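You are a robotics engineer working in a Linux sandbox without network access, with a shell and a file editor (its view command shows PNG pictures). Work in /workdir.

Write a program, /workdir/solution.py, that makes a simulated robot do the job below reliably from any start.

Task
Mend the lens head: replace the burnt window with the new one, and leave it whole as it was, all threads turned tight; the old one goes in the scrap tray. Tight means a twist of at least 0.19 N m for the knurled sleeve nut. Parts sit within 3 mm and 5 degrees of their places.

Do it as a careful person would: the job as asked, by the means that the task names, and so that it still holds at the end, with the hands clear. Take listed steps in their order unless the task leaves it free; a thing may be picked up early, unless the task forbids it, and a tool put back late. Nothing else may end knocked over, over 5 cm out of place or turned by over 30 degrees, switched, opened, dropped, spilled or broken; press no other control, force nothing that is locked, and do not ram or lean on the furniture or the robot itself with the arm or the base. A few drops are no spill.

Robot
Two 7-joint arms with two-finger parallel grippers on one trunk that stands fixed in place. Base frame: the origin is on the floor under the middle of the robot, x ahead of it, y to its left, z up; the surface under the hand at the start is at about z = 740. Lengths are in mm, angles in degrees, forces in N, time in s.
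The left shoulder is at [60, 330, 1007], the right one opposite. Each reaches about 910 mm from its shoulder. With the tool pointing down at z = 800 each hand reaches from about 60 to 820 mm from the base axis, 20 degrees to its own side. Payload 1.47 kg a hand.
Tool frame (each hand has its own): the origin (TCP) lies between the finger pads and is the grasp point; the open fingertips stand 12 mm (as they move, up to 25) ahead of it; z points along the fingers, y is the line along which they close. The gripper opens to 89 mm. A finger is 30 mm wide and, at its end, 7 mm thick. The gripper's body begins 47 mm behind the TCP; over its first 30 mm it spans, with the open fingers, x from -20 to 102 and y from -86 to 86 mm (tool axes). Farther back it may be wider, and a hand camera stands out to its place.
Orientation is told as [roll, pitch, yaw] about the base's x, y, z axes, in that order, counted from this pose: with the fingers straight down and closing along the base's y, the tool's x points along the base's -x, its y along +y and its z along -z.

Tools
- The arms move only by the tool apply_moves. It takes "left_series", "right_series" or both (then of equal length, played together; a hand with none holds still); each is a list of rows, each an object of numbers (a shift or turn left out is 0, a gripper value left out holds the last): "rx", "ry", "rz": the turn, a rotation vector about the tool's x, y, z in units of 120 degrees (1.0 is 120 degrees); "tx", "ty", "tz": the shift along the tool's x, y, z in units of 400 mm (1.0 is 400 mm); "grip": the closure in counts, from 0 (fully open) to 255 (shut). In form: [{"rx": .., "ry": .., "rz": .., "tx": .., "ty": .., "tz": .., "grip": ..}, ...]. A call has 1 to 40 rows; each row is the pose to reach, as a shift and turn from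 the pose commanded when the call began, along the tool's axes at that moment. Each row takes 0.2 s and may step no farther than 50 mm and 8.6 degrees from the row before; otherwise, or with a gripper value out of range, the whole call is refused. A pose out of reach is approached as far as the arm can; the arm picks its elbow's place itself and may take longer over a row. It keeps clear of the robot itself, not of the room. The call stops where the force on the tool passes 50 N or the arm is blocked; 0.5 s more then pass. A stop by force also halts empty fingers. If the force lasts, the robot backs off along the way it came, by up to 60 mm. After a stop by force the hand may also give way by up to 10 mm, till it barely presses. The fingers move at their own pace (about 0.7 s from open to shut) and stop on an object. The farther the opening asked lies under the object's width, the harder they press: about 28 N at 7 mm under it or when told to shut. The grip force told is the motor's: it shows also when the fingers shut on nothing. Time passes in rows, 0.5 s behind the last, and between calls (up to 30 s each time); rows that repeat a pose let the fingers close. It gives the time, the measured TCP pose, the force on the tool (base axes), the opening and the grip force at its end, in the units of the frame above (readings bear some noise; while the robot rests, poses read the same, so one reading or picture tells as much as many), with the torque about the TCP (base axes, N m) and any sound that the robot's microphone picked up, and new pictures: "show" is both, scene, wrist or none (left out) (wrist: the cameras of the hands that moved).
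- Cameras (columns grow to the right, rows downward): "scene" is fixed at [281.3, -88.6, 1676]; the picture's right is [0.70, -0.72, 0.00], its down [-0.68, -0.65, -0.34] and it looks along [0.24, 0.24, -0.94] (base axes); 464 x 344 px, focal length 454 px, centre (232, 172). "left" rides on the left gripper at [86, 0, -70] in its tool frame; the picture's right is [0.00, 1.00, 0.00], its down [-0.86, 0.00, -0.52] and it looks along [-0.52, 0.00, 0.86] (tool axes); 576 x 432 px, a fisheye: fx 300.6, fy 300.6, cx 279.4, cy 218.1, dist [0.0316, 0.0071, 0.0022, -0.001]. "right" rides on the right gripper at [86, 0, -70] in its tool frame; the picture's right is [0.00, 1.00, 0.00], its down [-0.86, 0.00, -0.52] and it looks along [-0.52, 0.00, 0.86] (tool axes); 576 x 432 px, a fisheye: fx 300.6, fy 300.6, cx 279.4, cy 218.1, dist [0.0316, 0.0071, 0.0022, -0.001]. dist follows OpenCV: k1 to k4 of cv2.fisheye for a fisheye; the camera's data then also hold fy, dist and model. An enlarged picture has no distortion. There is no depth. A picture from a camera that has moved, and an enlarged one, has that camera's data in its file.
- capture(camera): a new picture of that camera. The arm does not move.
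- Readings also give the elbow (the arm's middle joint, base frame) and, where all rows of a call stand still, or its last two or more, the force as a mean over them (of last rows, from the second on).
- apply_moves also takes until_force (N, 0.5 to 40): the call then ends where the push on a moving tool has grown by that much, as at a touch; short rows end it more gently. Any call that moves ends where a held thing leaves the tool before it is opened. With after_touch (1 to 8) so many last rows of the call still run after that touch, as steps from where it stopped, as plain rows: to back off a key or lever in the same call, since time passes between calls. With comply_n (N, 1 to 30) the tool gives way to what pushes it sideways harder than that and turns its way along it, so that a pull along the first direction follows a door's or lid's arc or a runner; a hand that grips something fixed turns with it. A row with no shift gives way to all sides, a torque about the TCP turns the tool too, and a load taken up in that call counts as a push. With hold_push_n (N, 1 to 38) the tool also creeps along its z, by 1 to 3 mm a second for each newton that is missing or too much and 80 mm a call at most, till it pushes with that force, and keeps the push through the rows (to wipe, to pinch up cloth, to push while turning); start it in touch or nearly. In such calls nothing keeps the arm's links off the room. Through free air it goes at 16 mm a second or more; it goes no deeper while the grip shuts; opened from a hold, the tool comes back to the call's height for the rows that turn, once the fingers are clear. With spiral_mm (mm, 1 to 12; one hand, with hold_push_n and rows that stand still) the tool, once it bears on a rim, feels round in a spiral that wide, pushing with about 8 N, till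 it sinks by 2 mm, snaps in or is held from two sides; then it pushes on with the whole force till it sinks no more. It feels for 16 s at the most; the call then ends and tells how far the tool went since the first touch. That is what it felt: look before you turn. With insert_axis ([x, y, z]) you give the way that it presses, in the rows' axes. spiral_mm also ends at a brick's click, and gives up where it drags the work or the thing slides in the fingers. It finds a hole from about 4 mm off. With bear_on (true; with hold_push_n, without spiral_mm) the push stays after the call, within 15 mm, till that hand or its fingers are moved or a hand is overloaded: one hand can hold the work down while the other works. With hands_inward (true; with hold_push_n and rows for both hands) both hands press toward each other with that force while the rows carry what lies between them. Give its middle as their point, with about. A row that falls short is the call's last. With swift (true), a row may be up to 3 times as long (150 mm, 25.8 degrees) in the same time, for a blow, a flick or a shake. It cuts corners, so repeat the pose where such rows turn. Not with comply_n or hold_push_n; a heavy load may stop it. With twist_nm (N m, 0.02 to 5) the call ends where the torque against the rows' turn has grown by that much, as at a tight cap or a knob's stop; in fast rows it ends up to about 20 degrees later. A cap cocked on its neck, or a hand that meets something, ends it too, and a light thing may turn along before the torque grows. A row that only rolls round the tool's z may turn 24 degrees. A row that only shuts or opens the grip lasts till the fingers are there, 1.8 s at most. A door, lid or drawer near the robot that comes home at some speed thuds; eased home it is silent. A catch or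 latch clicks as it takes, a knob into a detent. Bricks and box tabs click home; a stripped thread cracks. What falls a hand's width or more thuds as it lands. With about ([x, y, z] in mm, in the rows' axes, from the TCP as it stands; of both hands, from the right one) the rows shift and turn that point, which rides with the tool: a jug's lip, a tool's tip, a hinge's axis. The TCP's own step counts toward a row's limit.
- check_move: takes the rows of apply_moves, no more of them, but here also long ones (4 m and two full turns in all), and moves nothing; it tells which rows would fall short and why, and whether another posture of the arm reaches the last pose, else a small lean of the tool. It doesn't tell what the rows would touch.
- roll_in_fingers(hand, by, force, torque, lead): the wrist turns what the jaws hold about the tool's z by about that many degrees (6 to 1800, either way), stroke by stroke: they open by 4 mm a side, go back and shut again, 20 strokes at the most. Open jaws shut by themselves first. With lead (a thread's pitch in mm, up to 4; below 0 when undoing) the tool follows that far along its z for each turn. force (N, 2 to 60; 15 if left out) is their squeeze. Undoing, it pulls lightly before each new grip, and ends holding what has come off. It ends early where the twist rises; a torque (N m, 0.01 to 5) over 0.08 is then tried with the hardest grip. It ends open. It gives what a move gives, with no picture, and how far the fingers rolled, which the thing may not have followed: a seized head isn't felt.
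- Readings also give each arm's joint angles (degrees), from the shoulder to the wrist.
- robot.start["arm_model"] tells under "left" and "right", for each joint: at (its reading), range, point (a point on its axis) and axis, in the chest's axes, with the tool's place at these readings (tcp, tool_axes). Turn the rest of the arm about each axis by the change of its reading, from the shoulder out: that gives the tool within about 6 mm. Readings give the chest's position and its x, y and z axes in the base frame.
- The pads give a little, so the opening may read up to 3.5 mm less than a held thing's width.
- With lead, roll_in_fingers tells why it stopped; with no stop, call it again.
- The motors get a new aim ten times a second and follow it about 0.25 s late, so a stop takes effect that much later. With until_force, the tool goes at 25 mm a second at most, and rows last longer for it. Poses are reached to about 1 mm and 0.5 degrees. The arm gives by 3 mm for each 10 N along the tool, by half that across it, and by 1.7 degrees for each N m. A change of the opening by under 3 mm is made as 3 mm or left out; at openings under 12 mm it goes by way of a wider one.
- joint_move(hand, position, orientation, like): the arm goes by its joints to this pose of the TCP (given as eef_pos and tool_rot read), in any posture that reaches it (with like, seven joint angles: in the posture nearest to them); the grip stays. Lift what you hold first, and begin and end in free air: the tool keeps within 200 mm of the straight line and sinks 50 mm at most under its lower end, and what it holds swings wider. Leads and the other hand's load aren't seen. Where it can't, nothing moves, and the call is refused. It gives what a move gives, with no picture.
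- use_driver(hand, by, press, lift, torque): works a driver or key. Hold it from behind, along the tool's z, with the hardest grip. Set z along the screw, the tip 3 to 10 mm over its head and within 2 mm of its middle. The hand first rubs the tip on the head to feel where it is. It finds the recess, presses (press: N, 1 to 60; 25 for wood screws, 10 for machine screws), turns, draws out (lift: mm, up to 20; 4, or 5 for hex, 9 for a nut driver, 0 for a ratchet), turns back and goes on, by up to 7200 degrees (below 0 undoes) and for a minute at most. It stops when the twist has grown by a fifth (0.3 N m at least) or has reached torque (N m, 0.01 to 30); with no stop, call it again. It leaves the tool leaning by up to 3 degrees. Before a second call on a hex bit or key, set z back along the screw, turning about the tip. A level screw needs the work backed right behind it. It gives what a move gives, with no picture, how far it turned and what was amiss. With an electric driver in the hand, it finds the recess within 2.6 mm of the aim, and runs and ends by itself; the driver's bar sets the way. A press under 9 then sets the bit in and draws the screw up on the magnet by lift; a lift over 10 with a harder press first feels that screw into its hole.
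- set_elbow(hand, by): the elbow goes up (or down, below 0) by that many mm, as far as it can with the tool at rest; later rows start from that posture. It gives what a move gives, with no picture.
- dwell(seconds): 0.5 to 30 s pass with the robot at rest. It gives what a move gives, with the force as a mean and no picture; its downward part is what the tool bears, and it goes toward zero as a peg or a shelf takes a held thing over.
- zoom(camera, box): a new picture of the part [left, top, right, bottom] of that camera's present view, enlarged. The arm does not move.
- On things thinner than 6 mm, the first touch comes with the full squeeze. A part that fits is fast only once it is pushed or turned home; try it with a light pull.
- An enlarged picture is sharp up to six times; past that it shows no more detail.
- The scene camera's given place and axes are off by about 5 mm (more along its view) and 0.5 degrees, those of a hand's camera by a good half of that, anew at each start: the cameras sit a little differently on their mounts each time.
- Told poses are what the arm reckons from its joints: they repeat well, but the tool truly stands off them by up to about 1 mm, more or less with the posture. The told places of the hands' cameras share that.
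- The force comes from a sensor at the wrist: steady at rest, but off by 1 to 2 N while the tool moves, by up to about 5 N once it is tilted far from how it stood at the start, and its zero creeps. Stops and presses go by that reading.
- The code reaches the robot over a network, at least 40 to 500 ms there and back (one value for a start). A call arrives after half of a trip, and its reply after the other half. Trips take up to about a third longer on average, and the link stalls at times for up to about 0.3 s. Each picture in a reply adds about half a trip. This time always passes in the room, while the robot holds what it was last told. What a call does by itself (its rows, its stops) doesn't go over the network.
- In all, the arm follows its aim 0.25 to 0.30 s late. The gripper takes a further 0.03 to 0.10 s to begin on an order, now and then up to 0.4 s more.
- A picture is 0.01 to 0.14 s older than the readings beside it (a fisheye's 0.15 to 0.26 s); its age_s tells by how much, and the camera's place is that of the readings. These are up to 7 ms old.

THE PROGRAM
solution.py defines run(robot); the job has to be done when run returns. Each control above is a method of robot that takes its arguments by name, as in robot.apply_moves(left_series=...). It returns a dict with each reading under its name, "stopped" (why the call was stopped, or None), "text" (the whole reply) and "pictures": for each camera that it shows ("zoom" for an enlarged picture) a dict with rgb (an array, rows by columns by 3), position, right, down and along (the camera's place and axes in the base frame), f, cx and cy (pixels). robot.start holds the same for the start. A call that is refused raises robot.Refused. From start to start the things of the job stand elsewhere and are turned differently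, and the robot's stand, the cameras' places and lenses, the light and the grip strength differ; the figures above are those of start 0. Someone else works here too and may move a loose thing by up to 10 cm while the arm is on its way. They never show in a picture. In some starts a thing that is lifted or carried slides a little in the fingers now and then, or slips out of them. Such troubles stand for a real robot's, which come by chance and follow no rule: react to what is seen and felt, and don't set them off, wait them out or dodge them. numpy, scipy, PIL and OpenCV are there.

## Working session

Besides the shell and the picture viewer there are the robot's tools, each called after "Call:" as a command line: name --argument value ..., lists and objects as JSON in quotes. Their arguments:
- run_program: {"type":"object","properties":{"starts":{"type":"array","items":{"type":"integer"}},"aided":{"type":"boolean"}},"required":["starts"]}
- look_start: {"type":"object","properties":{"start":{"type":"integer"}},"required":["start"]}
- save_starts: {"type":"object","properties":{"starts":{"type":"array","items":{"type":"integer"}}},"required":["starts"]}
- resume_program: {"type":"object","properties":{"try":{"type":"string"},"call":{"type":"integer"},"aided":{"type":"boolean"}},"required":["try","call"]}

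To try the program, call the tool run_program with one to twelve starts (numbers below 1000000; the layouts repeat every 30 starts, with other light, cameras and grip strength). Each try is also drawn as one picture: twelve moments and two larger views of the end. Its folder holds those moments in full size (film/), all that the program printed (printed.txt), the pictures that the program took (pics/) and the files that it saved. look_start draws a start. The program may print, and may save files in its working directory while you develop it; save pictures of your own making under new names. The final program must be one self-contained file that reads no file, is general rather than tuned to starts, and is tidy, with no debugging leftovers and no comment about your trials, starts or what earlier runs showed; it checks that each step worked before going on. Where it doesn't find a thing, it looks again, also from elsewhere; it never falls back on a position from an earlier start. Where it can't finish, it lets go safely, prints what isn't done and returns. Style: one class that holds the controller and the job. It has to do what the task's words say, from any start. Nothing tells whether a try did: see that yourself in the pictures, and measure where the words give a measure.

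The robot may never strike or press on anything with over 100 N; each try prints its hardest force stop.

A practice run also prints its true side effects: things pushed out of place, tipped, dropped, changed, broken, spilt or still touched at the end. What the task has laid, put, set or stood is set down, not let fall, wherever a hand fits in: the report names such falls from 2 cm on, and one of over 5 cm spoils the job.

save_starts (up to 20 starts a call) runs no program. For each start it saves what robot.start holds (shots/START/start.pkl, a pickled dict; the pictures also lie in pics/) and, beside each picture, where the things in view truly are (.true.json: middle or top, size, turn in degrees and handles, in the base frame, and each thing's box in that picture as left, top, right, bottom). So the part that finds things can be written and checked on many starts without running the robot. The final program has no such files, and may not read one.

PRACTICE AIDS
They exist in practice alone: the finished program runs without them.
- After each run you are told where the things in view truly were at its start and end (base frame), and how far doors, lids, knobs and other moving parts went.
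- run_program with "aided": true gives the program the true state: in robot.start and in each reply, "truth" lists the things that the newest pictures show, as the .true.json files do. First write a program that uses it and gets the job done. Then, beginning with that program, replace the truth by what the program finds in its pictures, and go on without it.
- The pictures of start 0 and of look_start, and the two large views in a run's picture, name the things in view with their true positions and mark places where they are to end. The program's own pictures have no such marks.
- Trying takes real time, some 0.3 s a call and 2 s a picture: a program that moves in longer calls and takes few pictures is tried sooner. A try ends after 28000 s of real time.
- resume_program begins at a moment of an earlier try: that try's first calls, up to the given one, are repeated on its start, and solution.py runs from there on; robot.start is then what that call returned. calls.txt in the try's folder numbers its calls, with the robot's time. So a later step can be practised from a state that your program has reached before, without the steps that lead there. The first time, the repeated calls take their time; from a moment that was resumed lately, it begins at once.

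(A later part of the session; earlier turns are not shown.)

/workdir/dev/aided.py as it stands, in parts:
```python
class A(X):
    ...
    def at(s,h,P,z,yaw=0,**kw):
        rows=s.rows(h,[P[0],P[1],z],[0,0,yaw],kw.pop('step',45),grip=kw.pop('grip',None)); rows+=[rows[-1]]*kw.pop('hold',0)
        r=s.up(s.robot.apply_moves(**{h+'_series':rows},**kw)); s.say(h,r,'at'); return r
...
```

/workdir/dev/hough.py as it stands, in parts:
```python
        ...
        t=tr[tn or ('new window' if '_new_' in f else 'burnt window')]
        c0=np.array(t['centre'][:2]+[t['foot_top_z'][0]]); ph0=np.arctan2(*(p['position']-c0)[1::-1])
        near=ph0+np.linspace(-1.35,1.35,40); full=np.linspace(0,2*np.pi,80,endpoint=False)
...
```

```bash
cd /workdir; cat > dev/vis.py <<'E'
from types import SimpleNamespace as Record

import cv2
import numpy as np
from scipy.spatial.transform import Rotation

UP = np.array([0.0, 0.0, 1.0])
DOWNWARD = np.diag([-1.0, 1.0, -1.0])

WINDOW = [(0, 7), (15.7, 7), (15.7, 0), (20.5, 0), (20.5, 12.8), (15, 12.8), (15, 17.5), (13.6, 19), (12, 19),
          (12, 16), (0, 16)]
OUTLINE = {
    'body': [(0, 15), (30, 15), (30, 55.4), (28, 57.5), (0, 57.5)],
    'neck': [(0, 0), (20.5, 0), (20.5, 15.5), (15, 15.5), (15, 20), (13.6, 21.5), (11.7, 21.5), (0, 21.5)],
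    'burnt': WINDOW,
    'new': WINDOW,
    'ring': [(12, 7), (15.7, 7), (15.7, 0), (20.5, 0), (20.5, 12), (15, 12), (15, 16.5), (13.6, 18), (12, 18)],
    'nozzle': [(3.6, 7), (15.7, 7), (15.7, 0), (20.5, 0), (20.5, 9.7), (19.3, 11), (15, 11), (6.7, 36), (3.6, 36)],
    'nut': [(16, 46), (21.5, 46), (21.5, 0), (26.5, 0), (26.6, 49.4), (25.1, 51), (16, 51)],
}
RISE = {'body': 57.5, 'neck': 15.5, 'burnt': 13, 'new': 13, 'ring': 12, 'nozzle': -35, 'nut': 51}


def unit(v):
    return v / (np.linalg.norm(v, axis=-1, keepdims=True) + 1e-12)


def turn(axis, degrees):
    return Rotation.from_rotvec(np.asarray(axis, float) * degrees, degrees=True).as_matrix()


class Mender:
    def __init__(self):
        self.models = {}
        self.mount = {'left': np.zeros(3), 'right': np.zeros(3)}

    # ---- shapes

    @staticmethod
    def body(parts, foot, axis=UP):
        return Record(parts=tuple(parts), foot=np.array(foot, float), axis=unit(np.array(axis, float)))

    def model(self, parts):
        """Creases, flanks and a solid cross-section of parts stacked on one axis."""
        if parts not in self.models:
            solid = np.zeros((640, 128), np.uint8)
            corners, flanks, base = set(), [], 0.0
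            for part in parts:
                outline = np.array(OUTLINE[part], float) + (0, base)
                cv2.fillPoly(solid, [np.round(outline * 4 + (0, 16)).astype(np.int32)], 1)
                corners |= {(r, z) for r, z in outline if r > 0}
                for a, b in zip(outline, np.roll(outline, -1, 0)):
                    count = int(np.linalg.norm(b - a) / 1.5)
                    normal = unit(np.array([b[1] - a[1], a[0] - b[0]]))
                    flanks += [(*(a + (b - a) * (k + 0.5) / count), *normal, parts.index(part)) for k in range(count)]
                base += RISE[part]
            rings = [(r, z, angle) for r, z in sorted(corners)
                     for angle in np.linspace(0, 2 * np.pi, int(r * 3) + 16, endpoint=False)]
            self.models[parts] = Record(solid=cv2.erode(solid, np.ones((3, 3))) > 0, rings=np.array(rings),
                                        flanks=np.array(flanks), height=max(z for _, z in corners),
                                        radius=max(r for r, _ in corners))
        return self.models[parts]

    @staticmethod
    def frame(axis):
        side = unit(np.cross(axis, (1, 0, 0) if abs(axis[0]) < 0.8 else (0, 1, 0)))
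        return np.column_stack([side, np.cross(axis, side), axis])

    def centre(self, body):
        return body.foot + body.axis * self.model(body.parts).height / 2

    @staticmethod
    def fingertip(gap):
        return float(np.interp(gap, (30, 40, 47, 54, 68, 89), (24.7, 24.4, 23.1, 22.1, 19.6, 12.2)))

    def finger_boxes(self, gap):
        tip, inner = self.fingertip(gap), gap / 2
        boxes = [((-15, inner, tip - 30), (15, inner + 8, tip)), ((-18, inner, -47), (18, inner + 32, tip - 30))]
        boxes += [((low[0], -high[1], low[2]), (high[0], -low[1], high[2])) for low, high in boxes]
        return np.array(boxes, float)

    # ---- pictures

    def view(self, picture, hand, pose, gap):
        position, rotation = pose
        shade = cv2.GaussianBlur(np.log(picture['rgb'].astype(np.float32) + 25), (0, 0), 1.0)
        gx, gy = cv2.Sobel(shade, cv2.CV_32F, 1, 0) / 8, cv2.Sobel(shade, cv2.CV_32F, 0, 1) / 8
        tensor = np.dstack([(gx * gx - gy * gy).sum(2), (2 * gx * gy).sum(2), (gx * gx + gy * gy).sum(2)])
        tensor = cv2.GaussianBlur(tensor, (0, 0), 0.8)
        floor = 4 * float(np.median(tensor[..., 2])) + 1e-4
        return Record(picture=picture, shade=shade, grain=tensor[..., :2] / (tensor[..., 2:] + floor), floor=floor ** 0.5,
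                      eye=picture['position'] + rotation @ self.mount[hand], position=position, rotation=rotation, gap=gap,
                      axes=np.array([picture[k] for k in ('right', 'down', 'along')]), blurred={})

    @staticmethod
    def project(view, points):
        picture, local = view.picture, (points - view.eye) @ view.axes.T
        if picture.get('model') == 'fisheye':
            radial = np.linalg.norm(local[..., :2], axis=-1) + 1e-9
            angle = np.arctan2(radial, local[..., 2])
            scale = angle * np.polyval([*picture['dist'][::-1], 1], angle ** 2) / radial
        else:
            scale = 1 / np.maximum(local[..., 2], 1e-3)
        focal = (picture['f'], picture.get('fy', picture['f']))
        return local[..., :2] * scale[..., None] * focal + (picture['cx'], picture['cy'])

    @staticmethod
    def sample(image, pixels):
        flat = pixels.reshape(-1, 2).astype(np.float32)
        grid = np.resize(flat, (len(flat) // 1024 + 1, 1024, 2))
        values = cv2.remap(image, grid, None, cv2.INTER_LINEAR)
        return values.reshape(grid.size // 2, -1)[:len(flat)].reshape(*pixels.shape[:-1], -1)

    def in_sight(self, view, points, bodies):
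        """Which points lie in the picture, hidden neither by the fingers nor by these bodies."""
        pixels = self.project(view, points)
        seen = np.all((pixels > 3) & (pixels < np.array(view.shade.shape[1::-1]) - 4), axis=1)
        eye = (view.eye - view.position) @ view.rotation
        ray = (points - view.eye) @ view.rotation + 1e-9
        for low, high in self.finger_boxes(view.gap):
            cuts = np.sort([(low - 0.7 - eye) / ray, (high + 0.7 - eye) / ray], axis=0)
            seen &= cuts[0].max(1) > np.minimum(cuts[1].min(1), 1)
        for body in bodies:
            model, frame = self.model(body.parts), self.frame(body.axis)
            start = ((points[seen] - body.foot) @ frame).astype(np.float32)
            way = unit((view.eye - body.foot) @ frame - start).astype(np.float32)
            path = start[:, None] + way[:, None] * np.arange(0.6, 110, 1.3, dtype=np.float32)[:, None]
            r = np.minimum(np.hypot(path[..., 0], path[..., 1]) * 4 + 0.5, 127).astype(int)
            z = np.clip(path[..., 2] * 4 + 16.5, 0, 639).astype(int)
            seen[seen] = ~model.solid[z, r].any(1)
        return seen

    def contour(self, view, body, cover=(), thin=1):
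        """Points and directions of the creases and silhouettes of a body that a view shows."""
        model, frame = self.model(body.parts), self.frame(body.axis)
        r, z, angle = model.rings[::thin].T
        points = [np.column_stack([r * np.cos(angle), r * np.sin(angle), z])]
        tangents = [np.column_stack([-np.sin(angle), np.cos(angle), 0 * z])]
        eye = (view.eye - body.foot) @ frame
        r, z, outward, upward, _ = model.flanks[model.flanks[:, 2] > 0.1][::thin].T
        cosine = (r - upward * (eye[2] - z) / outward) / (np.hypot(*eye[:2]) + 1e-9)
        for side in (-1, 1):
            angle = np.arctan2(eye[1], eye[0]) + side * np.arccos(np.clip(cosine, -1, 1))
            cos, sin, grazed = np.cos(angle), np.sin(angle), abs(cosine) < 1
            points.append(np.column_stack([r * cos, r * sin, z])[grazed])
            tangents.append(np.column_stack([-upward * cos, -upward * sin, outward])[grazed])
        points, tangents = np.vstack(points) @ frame.T + body.foot, np.vstack(tangents) @ frame.T
        seen = self.in_sight(view, points, [body, *cover])
        return points[seen], tangents[seen]

    def agreement(self, view, points, tangents, blur=0.0):
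        """How well the picture's edges run along a contour, from -1 to 1; blur is in mm."""
        if points.shape[-2] < 12:
            return np.zeros(points.shape[:-2])
        sigma = round(blur * view.picture['f'] / np.linalg.norm(points.reshape(-1, 3).mean(0) - view.eye), 1)
        if sigma not in view.blurred:
            view.blurred[sigma] = cv2.GaussianBlur(view.grain, (0, 0), sigma) if sigma else view.grain
        pixels = self.project(view, points)
        x, y = np.moveaxis(unit(self.project(view, points + 0.3 * tangents) - pixels), -1, 0)
        grain = self.sample(view.blurred[sigma], pixels)
        return (grain[..., 0] * (y * y - x * x) - grain[..., 1] * 2 * x * y).mean(-1)

    @staticmethod
    def grid(reach, step, across=(1, 0, 0), along=(0, 1, 0)):
        ticks = np.arange(-(reach // step), reach // step + 1) * step
        return (ticks[:, None, None] * across + ticks[None, :, None] * along).reshape(-1, 3)

    def scan(self, view, body, reach, cover=(), step=1.5):
        """The body shifted across the line of sight to where it matches best."""
        points, tangents = self.contour(view, body, cover, thin=3)
        sight = self.frame(unit(self.centre(body) - view.eye))
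        shifts = self.grid(reach, step, sight[:, 0], sight[:, 1])
        scores = self.agreement(view, points + shifts[:, None], tangents, step / 2.5)
        return self.body(body.parts, body.foot + shifts[scores.argmax()], body.axis), scores.max()

    def fit(self, view, body, cover=(), height=None, lean=0.0):
        """Pulls a body onto the edges of a view. height is (z of the foot, its doubt); lean frees the axis."""
        body, first = self.body(body.parts, body.foot, body.axis), body.axis
        scale = view.picture['f'] / np.linalg.norm(self.centre(body) - view.eye)
        for reach in (2.0, 1.6, 1.2, 0.9, 0.7, 0.5, 0.5):
            points, tangents = self.contour(view, body, cover)
            if len(points) < 30:
                break
            pixels = self.project(view, points)
            normals = unit(self.project(view, points + 0.3 * tangents) - pixels)[:, ::-1] * (1, -1)
            span = max(reach * scale, 2.0)
            steps = np.arange(-np.ceil(span) - 1, np.ceil(span) + 1.1, 0.5)
            strip = self.sample(view.shade, pixels[:, None] + steps[:, None] * normals[:, None])
            slope = np.linalg.norm(strip[:, 2:] - strip[:, :-2], axis=2)
            before, here, after = slope[:, :-2], slope[:, 1:-1], slope[:, 2:]
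            merit = (here >= before) * (here > after) * here / (here + 3 * view.floor) * np.exp(-(steps[2:-2] / span) ** 2)
            best = np.arange(len(points)), merit.argmax(1)
            bend = np.maximum(2 * here[best] - before[best] - after[best], 1e-9)
            misses = (steps[2:-2][best[1]] + np.clip(0.25 * (after[best] - before[best]) / bend, -0.3, 0.3)) / scale
            trust = (merit[best] > 0) * here[best] ** 2 / (here[best] ** 2 + 4 * view.floor ** 2)
            centre, frame = self.centre(body), self.frame(body.axis)
            pull = np.column_stack([((self.project(view, points + 0.1 * e) - pixels) * normals).sum(1) for e in np.eye(3)])
            pull /= 0.1 * scale
            design = np.hstack([pull, np.cross(points - centre, pull) @ frame[:, :2]])
            stiffness = 1 / np.radians(max(lean, 1e-3))
            prior = np.diag([0.05, 0.05, 0.05, stiffness, stiffness])
            wanted = np.r_[0, 0, 0, np.cross(body.axis, first) @ frame[:, :2] * stiffness]
            if height:
                prior[2, 2], wanted[2] = 1 / height[1], (height[0] - body.foot[2]) / height[1]
            change = np.zeros(5)
            for _ in range(4):
                weights = np.sqrt(trust / (1 + ((misses - design @ change) / (0.3 * reach)) ** 2) ** 2) / 0.4
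                change = np.linalg.lstsq(np.vstack([design * weights[:, None], prior]), np.r_[misses * weights, wanted], rcond=None)[0]
            body.axis = Rotation.from_rotvec(frame[:, :2] @ change[3:]).apply(body.axis)
            body.foot = centre + change[:3] - body.axis * self.model(body.parts).height / 2
        body.match = float(self.agreement(view, *self.contour(view, body, cover)))
        return body

    def skin(self, body, count=24):
        """Points spread over a body's surface, their normals and the index of the part each belongs to."""
        frame = self.frame(body.axis)
        r, z, outward, upward, index = np.repeat(self.model(body.parts).flanks, count, axis=0).T
        angle = np.arange(len(r)) * (2 * np.pi / count) * 1.01
        cos, sin = np.cos(angle), np.sin(angle)
        points = np.column_stack([r * cos, r * sin, z]) @ frame.T + body.foot
        return points, np.column_stack([outward * cos, outward * sin, upward]) @ frame.T, r, index
E
cat > dev/off.py <<'E'
import sys; sys.path.insert(0,'dev')
import pickle, glob, time, numpy as np, cv2
from vis import *
np.set_printoptions(precision=2, suppress=True, linewidth=200)
TN={'burnt':'burnt window','new':'new window','ring':'air ring','nozzle':'copper nozzle','nut':'knurled sleeve nut','body':'lens head'}
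def load(m,f):
    p,st,tr=pickle.load(open(f,'rb')); h='left' if '_left' in f else 'right'
    pose=(np.array(st[h+'_eef_pos'],float),Rotation.from_euler('xyz',st[h+'_tool_rot'],degrees=True).as_matrix()@DOWNWARD)
    return m.view(p,h,pose,st[h+'_finger_gap']),tr
def tfoot(tr,part):
    if part=='neck': return tfoot(tr,'body')+[0,0,57.5]
    t=tr[TN[part]]; return np.array(t['centre'][:2]+[t['foot_top_z'][0]],float)
def draw(m,v,bodies,cover=()):
    im=(255*(v.picture['rgb']/255.)**0.7).astype(np.uint8)
    for b in bodies:
        P,T=m.contour(v,b,cover)
        for u,w in m.project(v,P): cv2.circle(im,(int(u*16),int(w*16)),14,(0,255,0),-1,cv2.LINE_AA,4)
    return im
def mont(ims,cols,out):
    h=max(i.shape[0] for i in ims); w=max(i.shape[1] for i in ims)
    ims=[np.pad(i,((0,h-i.shape[0]),(0,w-i.shape[1]),(0,0))) for i in ims]; ims+=[ims[0]*0]*(-len(ims)%cols)
    cv2.imwrite(out,np.vstack([np.hstack(ims[i:i+cols]) for i in range(0,len(ims),cols)])[...,::-1])
CASES={'head_right':('body','neck','burnt','ring','nozzle','nut'),'nut_held':('nut',),'stack':('body','neck','burnt','ring','nozzle'),'pair_held':('ring','nozzle'),'burnt_left':('burnt',),'burnt_held':('burnt',),'trayed':('burnt',),'new_right':('new',),'new_held':('new',),'new_on':('new',),'air_right':('ring','nozzle'),'air_held':('ring','nozzle'),'air_on':('ring','nozzle'),'nut_right':('nut',)}
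E
cat > dev/t1.py <<'E'
import sys; sys.path.insert(0,'dev')
from off import *
m=Mender(); ims=[]
for f in sorted(glob.glob('runs/%s/*_z.pkl'%sys.argv[1])):
    c=[k for k in CASES if k in f]
    if not c: continue
    v,tr=load(m,f); parts=CASES[c[0]]; t0=time.time()
    F=tfoot(tr,parts[0]); b,s=m.scan(v,m.body(parts,F),10); b=m.fit(v,b); b2=m.fit(v,b,lean=10)
    print(f.split('/')[-1][:-6].ljust(20),'scan %.2f match %.2f'%(s,b.match),'err(tool)',(m.centre(b)-m.centre(m.body(parts,F)))@v.rotation,'free',(m.centre(b2)-m.centre(b))@v.rotation,np.degrees(b2.axis@v.rotation)[:2],'%.2f'%b2.match,'floor %.3f t %.2f'%(v.floor,time.time()-t0))
    ims.append(draw(m,v,[b]))
mont(ims[1:2]+ims[3:14],4,'/tmp/o.png')
E
python dev/t1.py 010_start1; python dev/t1.py 010_start31
```

```text
01_head_right        scan 0.64 match 0.83 err(tool) [-0.38 -1.81 -0.18] free [-0.95 -0.17  0.7 ] [0.67 0.19] 0.86 floor 0.019 t 0.19
02_head_right        scan 0.66 match 0.81 err(tool) [-0.12 -0.2  -0.06] free [-0.67 -0.34  0.5 ] [0.5  0.26] 0.85 floor 0.019 t 0.20
03_head_right        scan 0.68 match 0.84 err(tool) [ 0.51 -2.1   0.08] free [-0.41 -0.17  0.25] [-0.02  0.2 ] 0.85 floor 0.019 t 0.19
04_nut_held_right    scan 0.50 match 0.76 err(tool) [-0.61 -1.22  0.24] free [ 0.14 -0.14 -0.08] [-0.1   0.49] 0.77 floor 0.032 t 0.06
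05_stack_right       scan 0.53 match 0.87 err(tool) [-1.45 -2.53  1.9 ] free [-0.12  0.09 -0.32] [ 0.51 -0.12] 0.88 floor 0.018 t 0.16
06_pair_held_right   scan 0.35 match 0.77 err(tool) [-2.1  -1.82  0.81] free [ 0.93 -0.08 -1.05] [1.2  0.22] 0.77 floor 0.030 t 0.08
07_burnt_left        scan 0.49 match 0.84 err(tool) [-2.2   1.38  4.48] free [ 0.16 -0.03 -0.18] [-0.5   0.21] 0.84 floor 0.022 t 0.06
08_burnt_held_left   scan 0.33 match 0.72 err(tool) [-2.    1.49  2.78] free [ 0.07  0.06 -0.03] [-0.42 -0.46] 0.72 floor 0.046 t 0.06
10_trayed_left       scan 0.51 match 0.80 err(tool) [-2.17  2.14  3.81] free [ 0.14 -0.03 -0.21] [-0.22 -0.29] 0.80 floor 0.043 t 0.06
11_new_right         scan 0.51 match 0.80 err(tool) [-2.48 -1.89  1.25] free [ 0.1  -0.01 -0.13] [0.11 0.45] 0.80 floor 0.017 t 0.06
12_new_held_right    scan 0.49 match 0.75 err(tool) [-2.01 -1.74  1.81] free [ 0.21 -0.03 -0.15] [-0.22  0.35] 0.74 floor 0.028 t 0.06
13_new_on_right      scan 0.55 match 0.83 err(tool) [-2.18 -2.35  1.81] free [ 0.11 -0.01 -0.14] [-0.24  0.62] 0.83 floor 0.017 t 0.06
14_air_right         scan 0.60 match 0.88 err(tool) [-1.28 -1.68  1.59] free [ 0.02  0.04 -0.04] [0.25 0.46] 0.88 floor 0.019 t 0.09
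15_air_held_right    scan 0.45 match 0.75 err(tool) [-1.79 -1.5   1.16] free [ 0.13  0.02 -0.14] [0.17 0.42] 0.78 floor 0.032 t 0.08
16_air_on_right      scan 0.42 match 0.86 err(tool) [-2.1  -2.24  1.84] free [-0.01  0.01  0.02] [ 0.06 -0.08] 0.86 floor 0.018 t 0.09
17_nut_right         scan 0.59 match 0.80 err(tool) [-0.06 -2.03 -0.36] free [-0.03 -0.04  0.04] [0.06 0.13] 0.80 floor 0.020 t 0.07
18_nut_held_right    scan 0.49 match 0.77 err(tool) [-0.44 -1.62  0.3 ] free [-0.13  0.01  0.04] [0.03 0.14] 0.78 floor 0.032 t 0.07
01_head_right        scan 0.63 match 0.81 err(tool) [ 1.33  2.56 -2.61] free [ 0.29 -0.04 -0.67] [ 0.66 -0.02] 0.89 floor 0.017 t 0.22
02_head_right        scan 0.61 match 0.79 err(tool) [ 0.21  5.47 -2.74] free [ 0.38 -0.04 -0.66] [0.78 0.08] 0.87 floor 0.016 t 0.19
03_head_right        scan 0.61 match 0.65 err(tool) [-1.07  3.36  1.81] free [-0.34 -0.15  0.17] [0.2 0.3] 0.66 floor 0.016 t 0.20
04_nut_held_right    scan 0.43 match 0.82 err(tool) [ 2.12  2.97 -2.52] free [-0.06  0.    0.03] [ 0.19 -0.08] 0.81 floor 0.023 t 0.07
05_stack_right       scan 0.61 match 0.86 err(tool) [ 1.13  1.58 -1.71] free [-0.    0.35 -0.27] [ 0.45 -0.94] 0.88 floor 0.016 t 0.16
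06_pair_held_right   scan 0.36 match 0.79 err(tool) [ 1.27  2.43 -2.06] free [ 0.22 -0.02 -0.29] [ 0.07 -0.05] 0.81 floor 0.025 t 0.08
07_burnt_left        scan 0.62 match 0.88 err(tool) [ 3.18 -0.52 -1.28] free [ 0.04 -0.   -0.04] [-0.52 -0.09] 0.88 floor 0.014 t 0.07
08_burnt_held_left   scan 0.48 match 0.80 err(tool) [ 3.97 -0.52 -2.  ] free [ 0.22 -0.01 -0.16] [-0.04  0.2 ] 0.79 floor 0.025 t 0.06
10_trayed_left       scan 0.69 match 0.88 err(tool) [ 3.27  0.32 -0.97] free [-0.   -0.01 -0.02] [-0.17 -0.22] 0.88 floor 0.025 t 0.06
11_new_right         scan 0.57 match 0.84 err(tool) [ 0.41  2.45 -2.15] free [ 0.09 -0.01 -0.11] [-0.21 -0.16] 0.84 floor 0.015 t 0.07
12_new_held_right    scan 0.51 match 0.81 err(tool) [ 1.39  2.25 -2.74] free [ 0.13 -0.   -0.08] [-0.26  0.4 ] 0.80 floor 0.023 t 0.06
13_new_on_right      scan 0.65 match 0.86 err(tool) [ 0.76  2.35 -1.95] free [ 0.25 -0.03 -0.3 ] [-0.29  0.43] 0.86 floor 0.014 t 0.06
14_air_right         scan 0.59 match 0.89 err(tool) [ 1.23  1.9  -2.  ] free [ 0.07  0.03 -0.13] [0.37 0.28] 0.89 floor 0.016 t 0.08
15_air_held_right    scan 0.38 match 0.83 err(tool) [ 1.22  2.04 -3.1 ] free [ 0.43 -0.07 -0.43] [ 0.68 -0.62] 0.82 floor 0.027 t 0.08
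16_air_on_right      scan 0.55 match 0.89 err(tool) [ 0.86  1.88 -1.51] free [ 0.06  0.03 -0.1 ] [ 0.2  -0.08] 0.89 floor 0.016 t 0.09
17_nut_right         scan 0.49 match 0.80 err(tool) [ 2.12  1.83 -3.92] free [-0.01 -0.    0.01] [0.24 0.01] 0.80 floor 0.018 t 0.06
18_nut_held_right    scan 0.42 match 0.82 err(tool) [ 2.3   1.88 -3.3 ] free [ 0.06 -0.04 -0.02] [-0.18  0.  ] 0.82 floor 0.024 t 0.06
```

View /tmp/o.png

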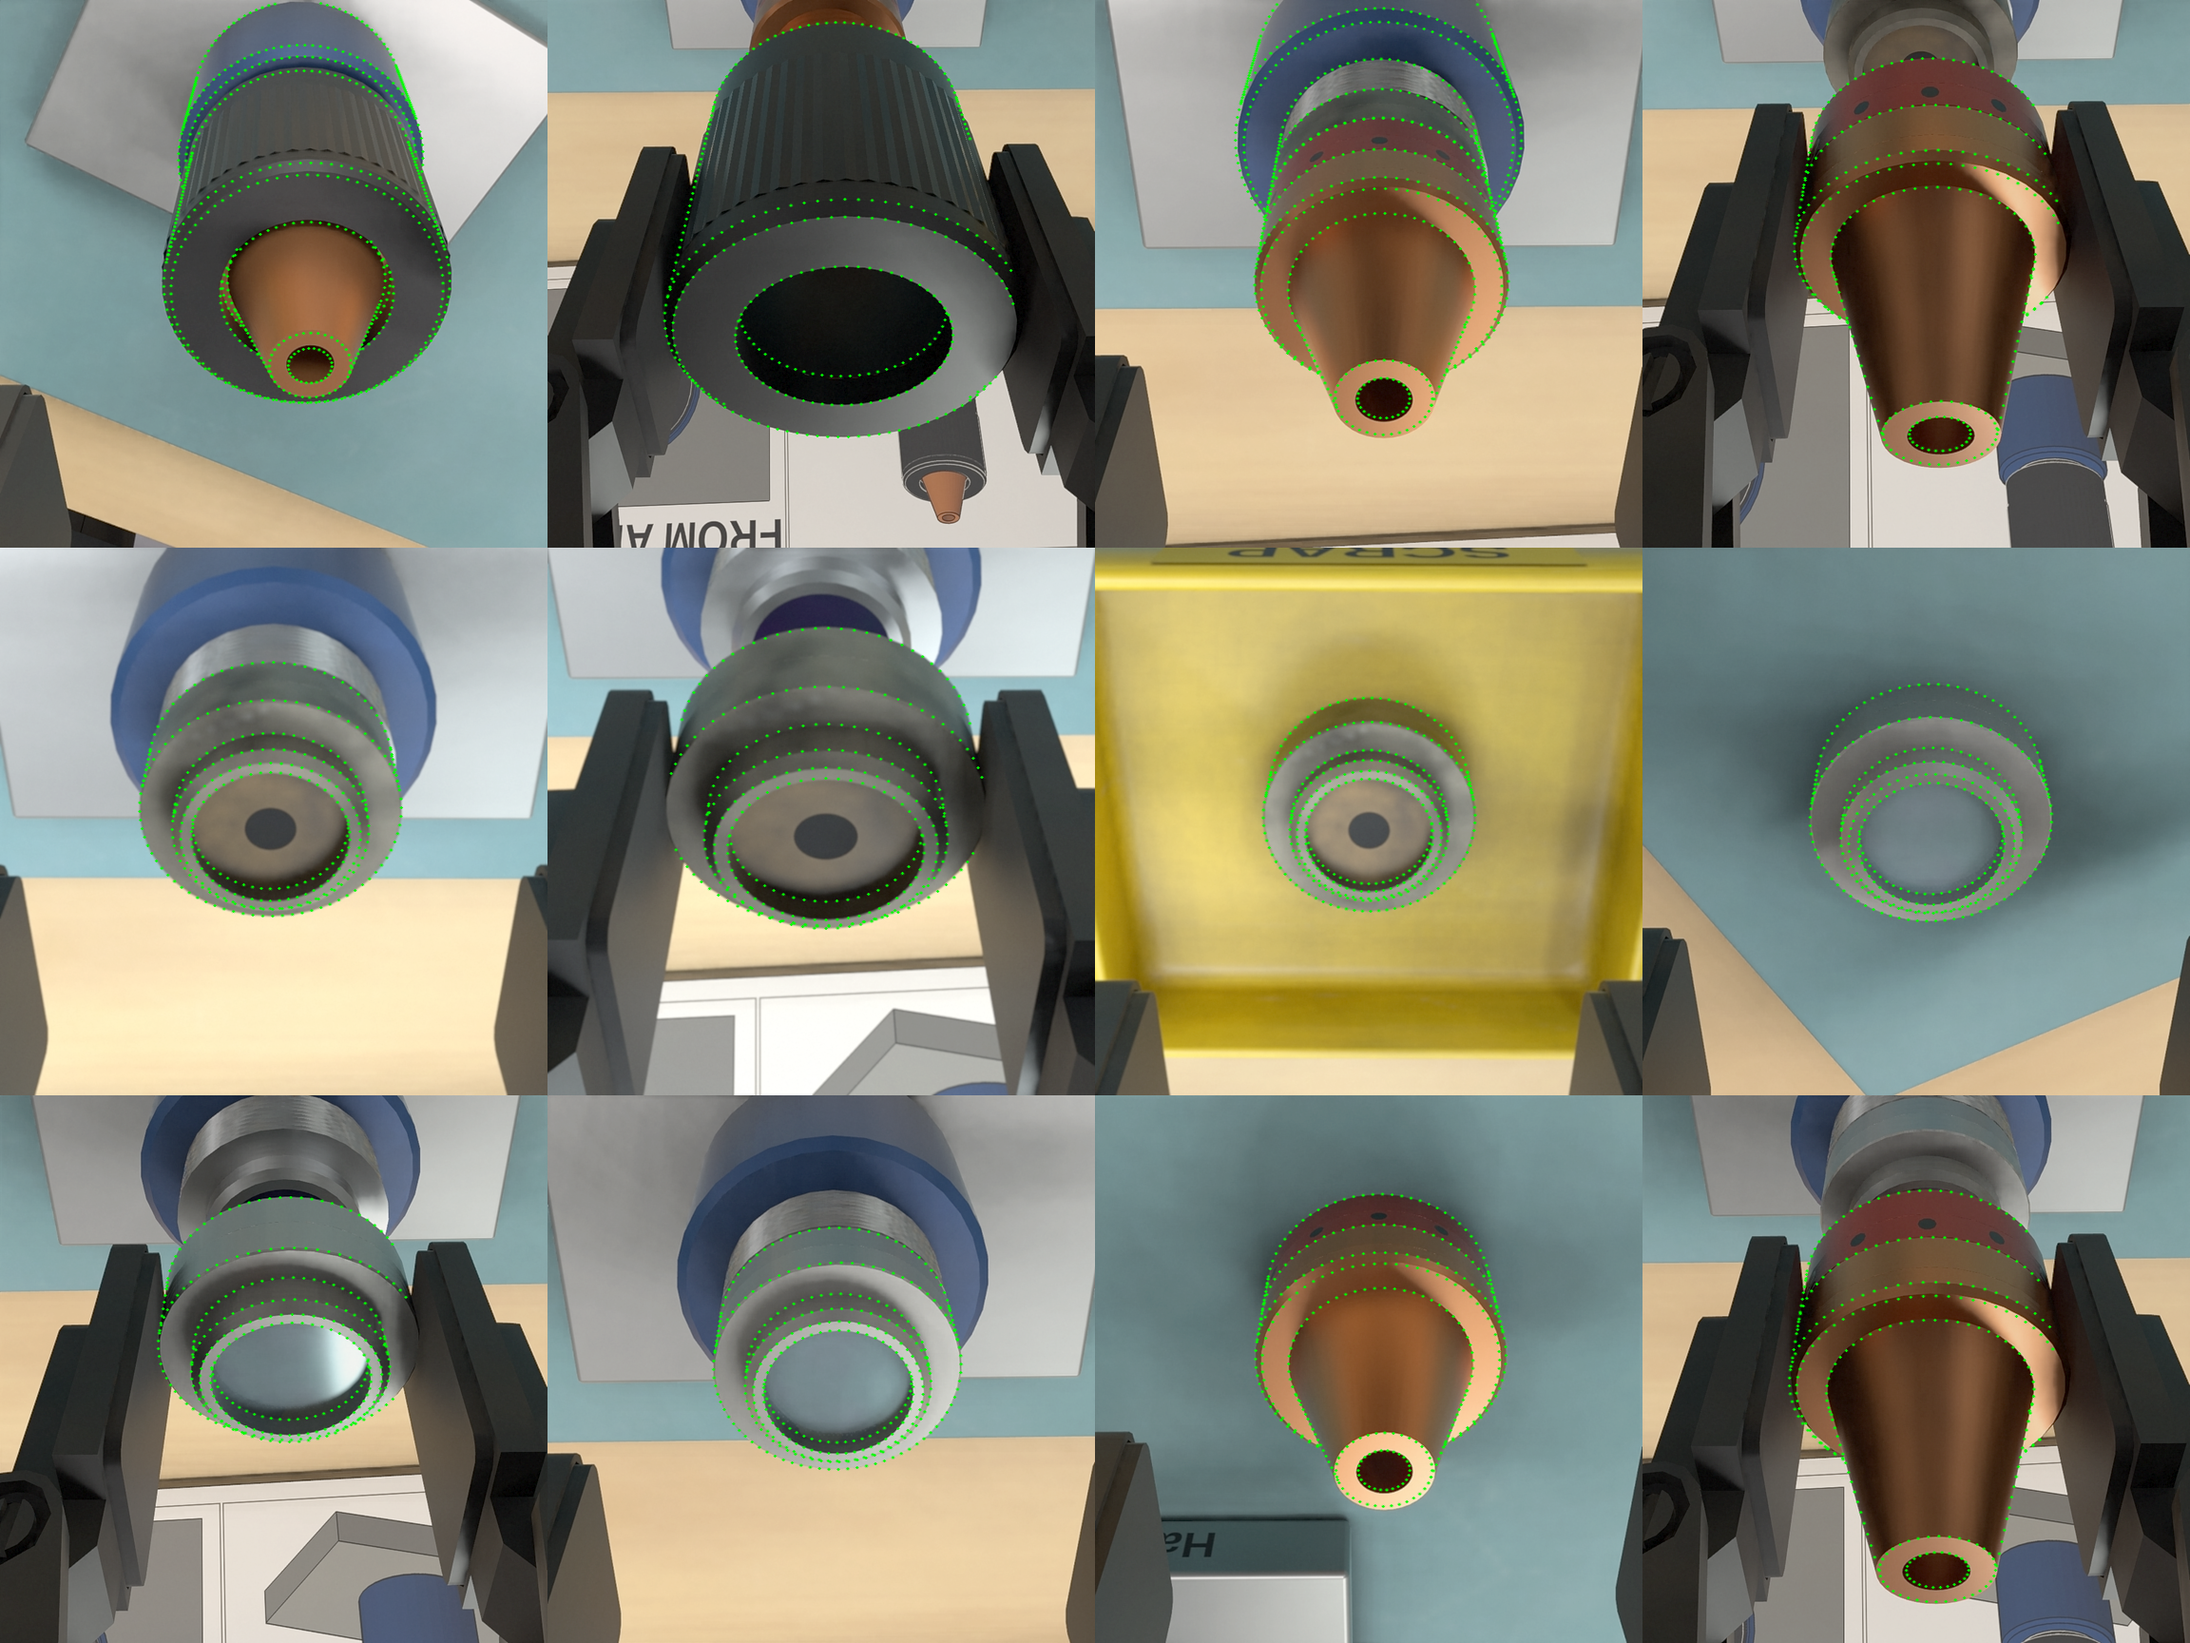

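```bash
cd /workdir; cat > dev/refine.py <<'E'
import sys; sys.path.insert(0,'dev')
from off import *
import vis
C2={'head_right':[(('nut',),('nozzle',)),(('body',),('nut',)),(('nozzle',),('nut',))],'nut_held':[(('nut',),())],'stack':[(('nozzle',),()),(('body',),('neck','burnt','ring','nozzle'))],'pair_held':[(('nozzle',),()),(('ring',),('nozzle',))],
 'burnt_left':[(('burnt',),()),(('body','neck'),('burnt',))],'burnt_held':[(('burnt',),())],'trayed':[(('burnt',),())],'new_right':[(('new',),())],'new_held':[(('new',),())],'new_on':[(('new',),()),(('body','neck'),('new',))],
 'air_right':[(('nozzle',),())],'air_held':[(('nozzle',),())],'air_on':[(('nozzle',),())],'nut_right':[(('nut',),())]}
m=Mender(); ids={}; blocks=[]; cams={}
def pid(k): return ids.setdefault(k,len(ids))
for f in sorted(glob.glob('runs/009*/*_z.pkl')+glob.glob('runs/010*/*_z.pkl')):
    c=[k for k in C2 if k in f]
    if not c: continue
    v,tr=load(m,f); hand='left' if '_left' in f else 'right'
    if 'held' in f and v.gap<30: continue
    for parts,cov in C2[c[0]]:
        if parts==('ring',): continue
        if any(TN.get(p,'lens head') not in tr for p in parts+cov): continue
        F=tfoot(tr,parts[0]); cover=[]
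        if 'held' in f and hand=='x': continue
        for p in cov: cover.append(m.body((p,),tfoot(tr,p)))
        # shift the cover by the camera's error, as found on the top part
        top=max([m.body(parts,F)]+cover,key=lambda b:(b.parts==('nut',),b.foot[2])); t2=m.fit(v,m.scan(v,top,8)[0]); d=t2.foot-top.foot
        for b in cover: b.foot=b.foot+d
        b=m.fit(v,m.scan(v,m.body(parts,F+d),2,cover,0.5)[0],cover,lean=0.5)
        if b.match<0.55: print('skip',f,parts,b.match); continue
        mod=m.model(parts); fr=m.frame(b.axis); r,z,a=mod.rings.T
        rad=np.column_stack([np.cos(a),np.sin(a),0*a])@fr.T; P=b.foot+rad*r[:,None]+z[:,None]*b.axis; T=np.cross(b.axis,rad)
        ok=m.in_sight(v,P,[b]+cover); P,T,rad,r,z=P[ok],T[ok],rad[ok],r[ok],z[ok]
        px=m.project(v,P); n=unit(m.project(v,P+.3*T)-px)[:,::-1]*(1,-1); sc=v.picture['f']/np.linalg.norm(m.centre(b)-v.eye)
        st=np.arange(-6,6.1,.25); strip=m.sample(v.shade,px[:,None]+st[:,None]*n[:,None]); sl=np.linalg.norm(strip[:,4:]-strip[:,:-4],axis=2); s=st[2:-2]
        k=(sl*np.exp(-(s/(0.6*sc))**2)*(sl>=np.roll(sl,1,1))*(sl>np.roll(sl,-1,1))).argmax(1); e=sl[np.arange(len(k)),k]; miss=s[k]/sc
        w=e**2/(e**2+4*v.floor**2)*(abs(miss)<0.55)
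        pull=np.column_stack([((m.project(v,P+.1*q)-px)*n).sum(1) for q in np.eye(3)])/.1/sc
        nm='win' if parts[0] in('new','burnt') else '+'.join(parts[:1])
        key=np.array([pid((nm,round(a_,2),round(b_,2))) for a_,b_ in zip(r,z)])
        cen=m.centre(b); cam=cams.setdefault((f.split('/')[1],hand),len(cams))
        blocks.append(dict(A=np.hstack([pull,np.cross(P-cen,pull)@fr[:,:2]]),dr=(pull*rad).sum(1),dz=pull@b.axis,key=key,miss=miss,w=w,cam=cam,err=(cen-m.centre(m.body(parts,F)))@v.rotation,R=v.rotation,arm=(cen-v.eye)@v.rotation,tilt=np.cross(UP,b.axis)@v.rotation,fr=fr,f=f,parts=parts))
pickle.dump((blocks,ids,cams),open('/tmp/blocks.pkl','wb'))
E
cat > dev/refine2.py <<'E'
import pickle, numpy as np
np.set_printoptions(precision=2, suppress=True, linewidth=200)
blocks,ids,cams=pickle.load(open('/tmp/blocks.pkl','rb')); K=len(ids); N=2*K+6*len(cams); x=np.zeros(N)
def skew(a): return np.array([[0,-a[2],a[1]],[a[2],0,-a[0]],[-a[1],a[0],0]])
for it in range(5):
    H=np.zeros((N,N)); g=np.zeros(N); keep=[]
    for b in blocks:
        n=len(b['miss']); B=np.zeros((n,N)); B[np.arange(n),2*b['key']]=b['dr']; B[np.arange(n),2*b['key']+1]=b['dz']
        res=b['miss']-B@x-b['A']@b.get('y',np.zeros(5)); w=np.sqrt(b['w']/(1+(res/0.2)**2)**2)/0.5
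        A2=np.zeros((5,5)); B2=np.zeros((5,N)); c=2*K+6*b['cam']
        A2[:3,:3]=b['R'].T; B2[:3,c:c+3]=-np.eye(3); B2[:3,c+3:c+6]=skew(b['arm'])
        A2[3:,3:]=(b['R'].T@b['fr'][:,:2])[:2]; B2[3:,c+3:c+5]=-np.eye(2)
        s2=np.r_[[1/0.6]*3,[1/np.radians(0.5 if 'held' in b['f'] else .2)]*2]
        A=np.vstack([b['A']*w[:,None],A2*s2[:,None]]); Bm=np.vstack([B*w[:,None],B2*s2[:,None]]); y=np.r_[b['miss']*w,-np.r_[b['err'],b['tilt'][:2]]*s2]
        Ai=np.linalg.pinv(A); Bp=Bm-A@(Ai@Bm); yp=y-A@(Ai@y); H+=Bp.T@Bp; g+=Bp.T@yp; keep.append((Ai,Bm,y))
    pr=np.r_[np.ones(2*K)/0.7**2,np.tile([1/3.**2]*3+[1/np.radians(.3)**2]*3,len(cams))]
    for k,i in ids.items():
        if k[1:] in((20.5,0.0),(26.5,0.0),(30,15),(3.6,36),(12,19),(16,51)): pr[2*i+1]=1/0.15**2
    x=np.linalg.solve(H+np.diag(pr),g)
    for b,(Ai,Bm,y) in zip(blocks,keep): b['y']=Ai@(y-Bm@x)
cnt=np.zeros(K); tot=np.zeros(K)
for b in blocks: np.add.at(cnt,b['key'],b['w']); np.add.at(tot,b['key'],1)
for k,i in sorted(ids.items()):
    if tot[i]>100: print(k[0],float(k[1]),float(k[2]),'->',np.array(k[1:])+x[2*i:2*i+2],'n',int(tot[i]),'w %.2f'%(cnt[i]/tot[i]))
c=x[2*K:].reshape(-1,6); print('cam mean',c[:,:3].mean(0),'sd',c[:,:3].std(0),np.degrees(c[:,3:].mean(0)),np.degrees(c[:,3:].std(0)))
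R={}
for b in blocks:
    q=c[b['cam']]; r=b['err']+b['y'][:3]@b['R']-q[:3]-np.cross(q[3:],b['arm']); R.setdefault((b['f'].split('/')[-1][3:-6],b['parts']),[]).append(r)
for k,v in R.items(): print(k,np.mean(v,0),np.std(v,0))
E
time python dev/refine.py; python dev/refine2.py
```

```text
skip runs/009_start2/01_head_right_z.pkl ('nozzle',) 0.44478919968725267
skip runs/009_start2/02_head_right_z.pkl ('nozzle',) 0.5375146980196575
skip runs/009_start2/03_head_right_z.pkl ('nozzle',) 0.448841989219346
skip runs/009_start2/04_nut_held_right_z.pkl ('nut',) 0.45266152399534015
skip runs/009_start2/17_nut_right_z.pkl ('nut',) 0.5371770515210715
skip runs/009_start2/18_nut_held_right_z.pkl ('nut',) 0.44380383125664213
skip runs/009_start3/11_new_right_z.pkl ('new',) 0.16256071303066885
skip runs/009_start6/12_new_held_right_z.pkl ('new',) 0.4310568546599217
skip runs/010_start0/01_head_right_z.pkl ('nozzle',) 0.4148040544403652
skip runs/010_start0/02_head_right_z.pkl ('nozzle',) 0.41619284514209376
skip runs/010_start0/03_head_right_z.pkl ('nozzle',) 0.4301174200466725
skip runs/010_start0/04_nut_held_right_z.pkl ('nut',) 0.46564383442740925
skip runs/010_start31/02_head_right_z.pkl ('nozzle',) 0.5022730987813574
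skip runs/010_start31/03_head_right_z.pkl ('nozzle',) 0.46282462860300566
skip runs/010_start33/01_head_right_z.pkl ('nozzle',) 0.4487504873376037
skip runs/010_start33/02_head_right_z.pkl ('nozzle',) 0.44461538324498573
skip runs/010_start33/03_head_right_z.pkl ('nozzle',) 0.450821701206764
skip runs/010_start33/04_nut_held_right_z.pkl ('nut',) 0.4794861184838037
skip runs/010_start33/06_pair_held_right_z.pkl ('nozzle',) 0.469312228021143
skip runs/010_start33/15_air_held_right_z.pkl ('nozzle',) 0.39290914210350836
skip runs/010_start33/18_nut_held_right_z.pkl ('nut',) 0.5208593357831844
skip runs/010_start4/02_head_right_z.pkl ('nozzle',) 0.5330109576083681
skip runs/010_start4/07_burnt_left_z.pkl ('burnt',) 0.5111147538134713
skip runs/010_start4/07_burnt_left_z.pkl ('body', 'neck') 0.34801520290058635
skip runs/010_start4/08_burnt_held_left_z.pkl ('burnt',) 0.44359105794026515
skip runs/010_start5/05_stack_right_z.pkl ('nozzle',) 0.4699848635878303
skip runs/010_start5/05_stack_right_z.pkl ('body',) 0.5080113279971219
skip runs/010_start5/11_new_right_z.pkl ('new',) 0.43461928443967673
skip runs/010_start7/01_head_right_z.pkl ('nozzle',) 0.42662418089944487
skip runs/010_start7/02_head_right_z.pkl ('nozzle',) 0.38178932409592536
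skip runs/010_start7/03_head_right_z.pkl ('nozzle',) 0.4452778012723218
skip runs/010_start7/04_nut_held_right_z.pkl ('nut',) 0.4787791286757078
skip runs/010_start7/06_pair_held_right_z.pkl ('nozzle',) 0.4641678849634758
skip runs/010_start7/10_trayed_left_z.pkl ('burnt',) 0.0
body 20.5 57.5 -> [20.46 57.48] n 956 w 0.98
body 20.5 73.0 -> [20.59 72.86] n 880 w 0.84
body 28.0 57.5 -> [27.95 57.63] n 4954 w 0.67
body 30.0 15.0 -> [29.86 15.24] n 2354 w 0.84
body 30.0 55.4 -> [29.91 55.49] n 5612 w 0.93
nozzle 3.6 36.0 -> [ 3.83 35.95] n 2470 w 0.95
nozzle 6.7 36.0 -> [ 7.02 35.92] n 3420 w 0.82
nozzle 15.0 11.0 -> [14.95 10.43] n 2998 w 0.82
nozzle 19.3 11.0 -> [19.5  10.48] n 3594 w 0.88
nozzle 20.5 0.0 -> [20.53 -0.06] n 2187 w 0.78
nozzle 20.5 9.7 -> [20.45  9.35] n 3704 w 0.84
nut 16.0 46.0 -> [16.14 46.18] n 1837 w 0.55
nut 16.0 51.0 -> [16.03 50.93] n 4419 w 0.92
nut 21.5 0.0 -> [21.74  0.2 ] n 217 w 0.42
nut 25.1 51.0 -> [25.43 50.94] n 6996 w 0.76
nut 26.5 0.0 -> [26.91  0.  ] n 3202 w 0.84
nut 26.6 49.4 -> [26.85 49.32] n 6756 w 0.81
win 12.0 16.0 -> [11.9  15.95] n 2238 w 0.62
win 12.0 19.0 -> [11.87 18.99] n 4160 w 0.92
win 13.6 19.0 -> [13.57 19.02] n 4480 w 0.78
win 15.0 12.8 -> [14.98 13.05] n 2372 w 0.69
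win 15.0 17.5 -> [14.98 17.63] n 4870 w 0.77
win 20.5 0.0 -> [20.44 -0.04] n 2734 w 0.82
win 20.5 12.8 -> [20.4  12.73] n 5645 w 0.85
cam mean [ 0.2  -0.43  0.29] sd [2.64 1.74 3.48] [-0.03  0.01  0.01] [0.15 0.11 0.04]
('head_right', ('nut',)) [-0.03  0.33 -0.  ] [0.77 1.   0.49]
('head_right', ('body',)) [-0.21  0.29 -0.04] [0.96 1.01 0.19]
('stack_right', ('nozzle',)) [ 0.08 -0.12  0.09] [0.29 0.34 0.2 ]
('stack_right', ('body',)) [ 0.02 -0.17 -0.05] [0.28 0.37 0.13]
('pair_held_right', ('nozzle',)) [ 0.09 -0.04  0.21] [0.34 0.32 0.36]
('burnt_left', ('burnt',)) [ 0.12 -0.11  0.11] [0.15 0.22 0.13]
('burnt_left', ('body', 'neck')) [-0.09  0.13 -0.06] [0.13 0.15 0.11]
('burnt_held_left', ('burnt',)) [-0.04 -0.01 -0.13] [0.22 0.29 0.23]
('trayed_left', ('burnt',)) [ 0.02 -0.01  0.1 ] [0.23 0.32 0.17]
('new_right', ('new',)) [-0.13 -0.25 -0.08] [0.52 0.4  0.2 ]
('new_held_right', ('new',)) [ 0.13 -0.31 -0.12] [0.44 0.4  0.37]
('new_on_right', ('new',)) [ 0.14 -0.25  0.15] [0.33 0.43 0.18]
('new_on_right', ('body', 'neck')) [ 0.09 -0.16 -0.03] [0.29 0.33 0.15]
('air_right', ('nozzle',)) [ 0.03 -0.26  0.01] [0.42 0.32 0.19]
('air_held_right', ('nozzle',)) [-0.1 -0.3 -0.2] [0.2  0.32 0.3 ]
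('air_on_right', ('nozzle',)) [ 0.21 -0.36  0.19] [0.49 0.34 0.22]
('head_right', ('nozzle',)) [-0.    0.34 -0.04] [0.62 0.98 0.45]
('nut_held_right', ('nut',)) [ 0.06 -0.26 -0.05] [0.28 0.39 0.39]
('nut_right', ('nut',)) [ 0.19 -0.41  0.16] [0.51 0.3  0.22]
real	0m29.668s
user	0m28.917s
sys	0m0.801s
```

```bash
cd /workdir; python - <<'E'
s=open('dev/vis.py').read()
a=s.index('WINDOW = '); b=s.index('RISE = ')
s=s[:a]+'''WINDOW = [(0, 7), (15.7, 7), (15.7, 0), (20.5, 0), (20.4, 12.8), (15, 13), (15, 17.6), (13.6, 19), (11.9, 19),
          (11.9, 16), (0, 16)]
OUTLINE = {
    'body': [(0, 15.2), (29.9, 15.2), (29.9, 55.5), (28, 57.5), (0, 57.5)],
    'neck': [(0, 0), (20.5, 0), (20.5, 15.5), (15, 15.5), (15, 20.1), (13.6, 21.5), (11.7, 21.5), (0, 21.5)],
    'burnt': WINDOW,
    'new': WINDOW,
    'ring': [(11.9, 7), (15.7, 7), (15.7, 0), (20.5, 0), (20.5, 12), (15, 12), (15, 16.6), (13.6, 18), (11.9, 18)],
    'nozzle': [(3.8, 7), (15.7, 7), (15.7, 0), (20.5, 0), (20.5, 9.4), (19.5, 10.5), (15, 10.5), (7, 36), (3.8, 36)],
    'nut': [(16, 46), (21.7, 46), (21.7, 0), (26.9, 0), (26.9, 49.4), (25.4, 51), (16, 51)],
}
'''+s[b:]
open('dev/vis.py','w').write(s)
E
cat > dev/t2.py <<'E'
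import sys; sys.path.insert(0,'dev')
from off import *
m=Mender(); R={}
for f in sorted(glob.glob('runs/009*/*_z.pkl')+glob.glob('runs/010*/*_z.pkl')):
    c=[k for k in CASES if k in f]
    if not c: continue
    v,tr=load(m,f); parts=CASES[c[0]]
    if 'held' in f and v.gap<30: continue
    if 'head' in f: parts=('nut',)
    if 'stack' in f: parts=('ring','nozzle')
    if TN[parts[0]] not in tr: continue
    F=tfoot(tr,parts[0]); b,s=m.scan(v,m.body(parts,F),10); b=m.fit(v,b,lean=5)
    R.setdefault(c[0],[]).append((b.match,f,v.floor,s,draw(m,v,[b]) if b.match<0.6 else None))
for k,v in R.items(): print(k.ljust(12),np.sort([a[0] for a in v])[:15])
L=sorted([a for v in R.values() for a in v],key=lambda a:a[0])[:12]
for a in L: print('%.2f %s floor %.3f scan %.2f'%a[:4])
mont([a[4] for a in L if a[4] is not None],4,'/tmp/o.png')
E
python dev/t2.py
```

```text
head_right   [0.38 0.48 0.5  0.53 0.55 0.55 0.55 0.55 0.55 0.56 0.56 0.61 0.61 0.68 0.7 ]
nut_held     [0.28 0.32 0.45 0.48 0.51 0.52 0.53 0.72 0.73 0.73 0.75 0.76 0.76 0.77 0.77]
stack        [0.51 0.83 0.86 0.86 0.88 0.89 0.9  0.9  0.9  0.9  0.91 0.91 0.91 0.91 0.92]
pair_held    [0.45 0.48 0.52 0.55 0.73 0.77 0.82 0.83 0.84 0.85 0.85 0.85 0.85 0.87 0.88]
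burnt_left   [0.55 0.69 0.71 0.75 0.83 0.85 0.85 0.85 0.86 0.86 0.86 0.87 0.87 0.88 0.89]
burnt_held   [0.43 0.49 0.54 0.56 0.56 0.62 0.66 0.72 0.73 0.74 0.75 0.77 0.77 0.79 0.8 ]
trayed       [0.   0.62 0.66 0.8  0.82 0.83 0.84 0.85 0.86 0.86 0.87 0.88 0.88 0.89 0.89]
new_right    [0.17 0.5  0.7  0.71 0.74 0.76 0.78 0.79 0.79 0.8  0.81 0.83 0.84 0.84 0.87]
new_held     [0.41 0.45 0.68 0.69 0.69 0.7  0.72 0.74 0.75 0.76 0.77 0.78 0.79]
new_on       [0.61 0.66 0.73 0.77 0.77 0.78 0.79 0.83 0.84 0.84 0.84 0.85 0.86]
air_right    [0.63 0.83 0.84 0.87 0.89 0.89 0.9  0.91 0.91 0.91 0.91 0.91 0.93]
air_held     [0.49 0.78 0.8  0.81 0.84 0.84 0.85 0.85 0.85 0.87 0.87 0.87 0.88]
air_on       [0.58 0.84 0.87 0.87 0.89 0.9  0.9  0.9  0.9  0.91 0.92 0.92 0.93]
nut_right    [0.54 0.55 0.58 0.74 0.75 0.77 0.8  0.8  0.81 0.81 0.83 0.84 0.85]
0.00 runs/010_start7/10_trayed_left_z.pkl floor 0.025 scan 0.00
0.17 runs/009_start3/11_new_right_z.pkl floor 0.027 scan 0.17
0.28 runs/009_start6/18_nut_held_right_z.pkl floor 0.057 scan 0.23
0.32 runs/010_start5/04_nut_held_right_z.pkl floor 0.059 scan 0.18
0.38 runs/010_start5/02_head_right_z.pkl floor 0.031 scan 0.33
0.41 runs/010_start30/12_new_held_right_z.pkl floor 0.043 scan 0.39
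0.43 runs/009_start2/08_burnt_held_left_z.pkl floor 0.032 scan 0.36
0.45 runs/009_start6/12_new_held_right_z.pkl floor 0.049 scan 0.36
0.45 runs/010_start5/06_pair_held_right_z.pkl floor 0.056 scan 0.24
0.45 runs/009_start2/04_nut_held_right_z.pkl floor 0.029 scan 0.33
0.48 runs/009_start6/04_nut_held_right_z.pkl floor 0.056 scan 0.22
0.48 runs/010_start5/01_head_right_z.pkl floor 0.031 scan 0.38
```

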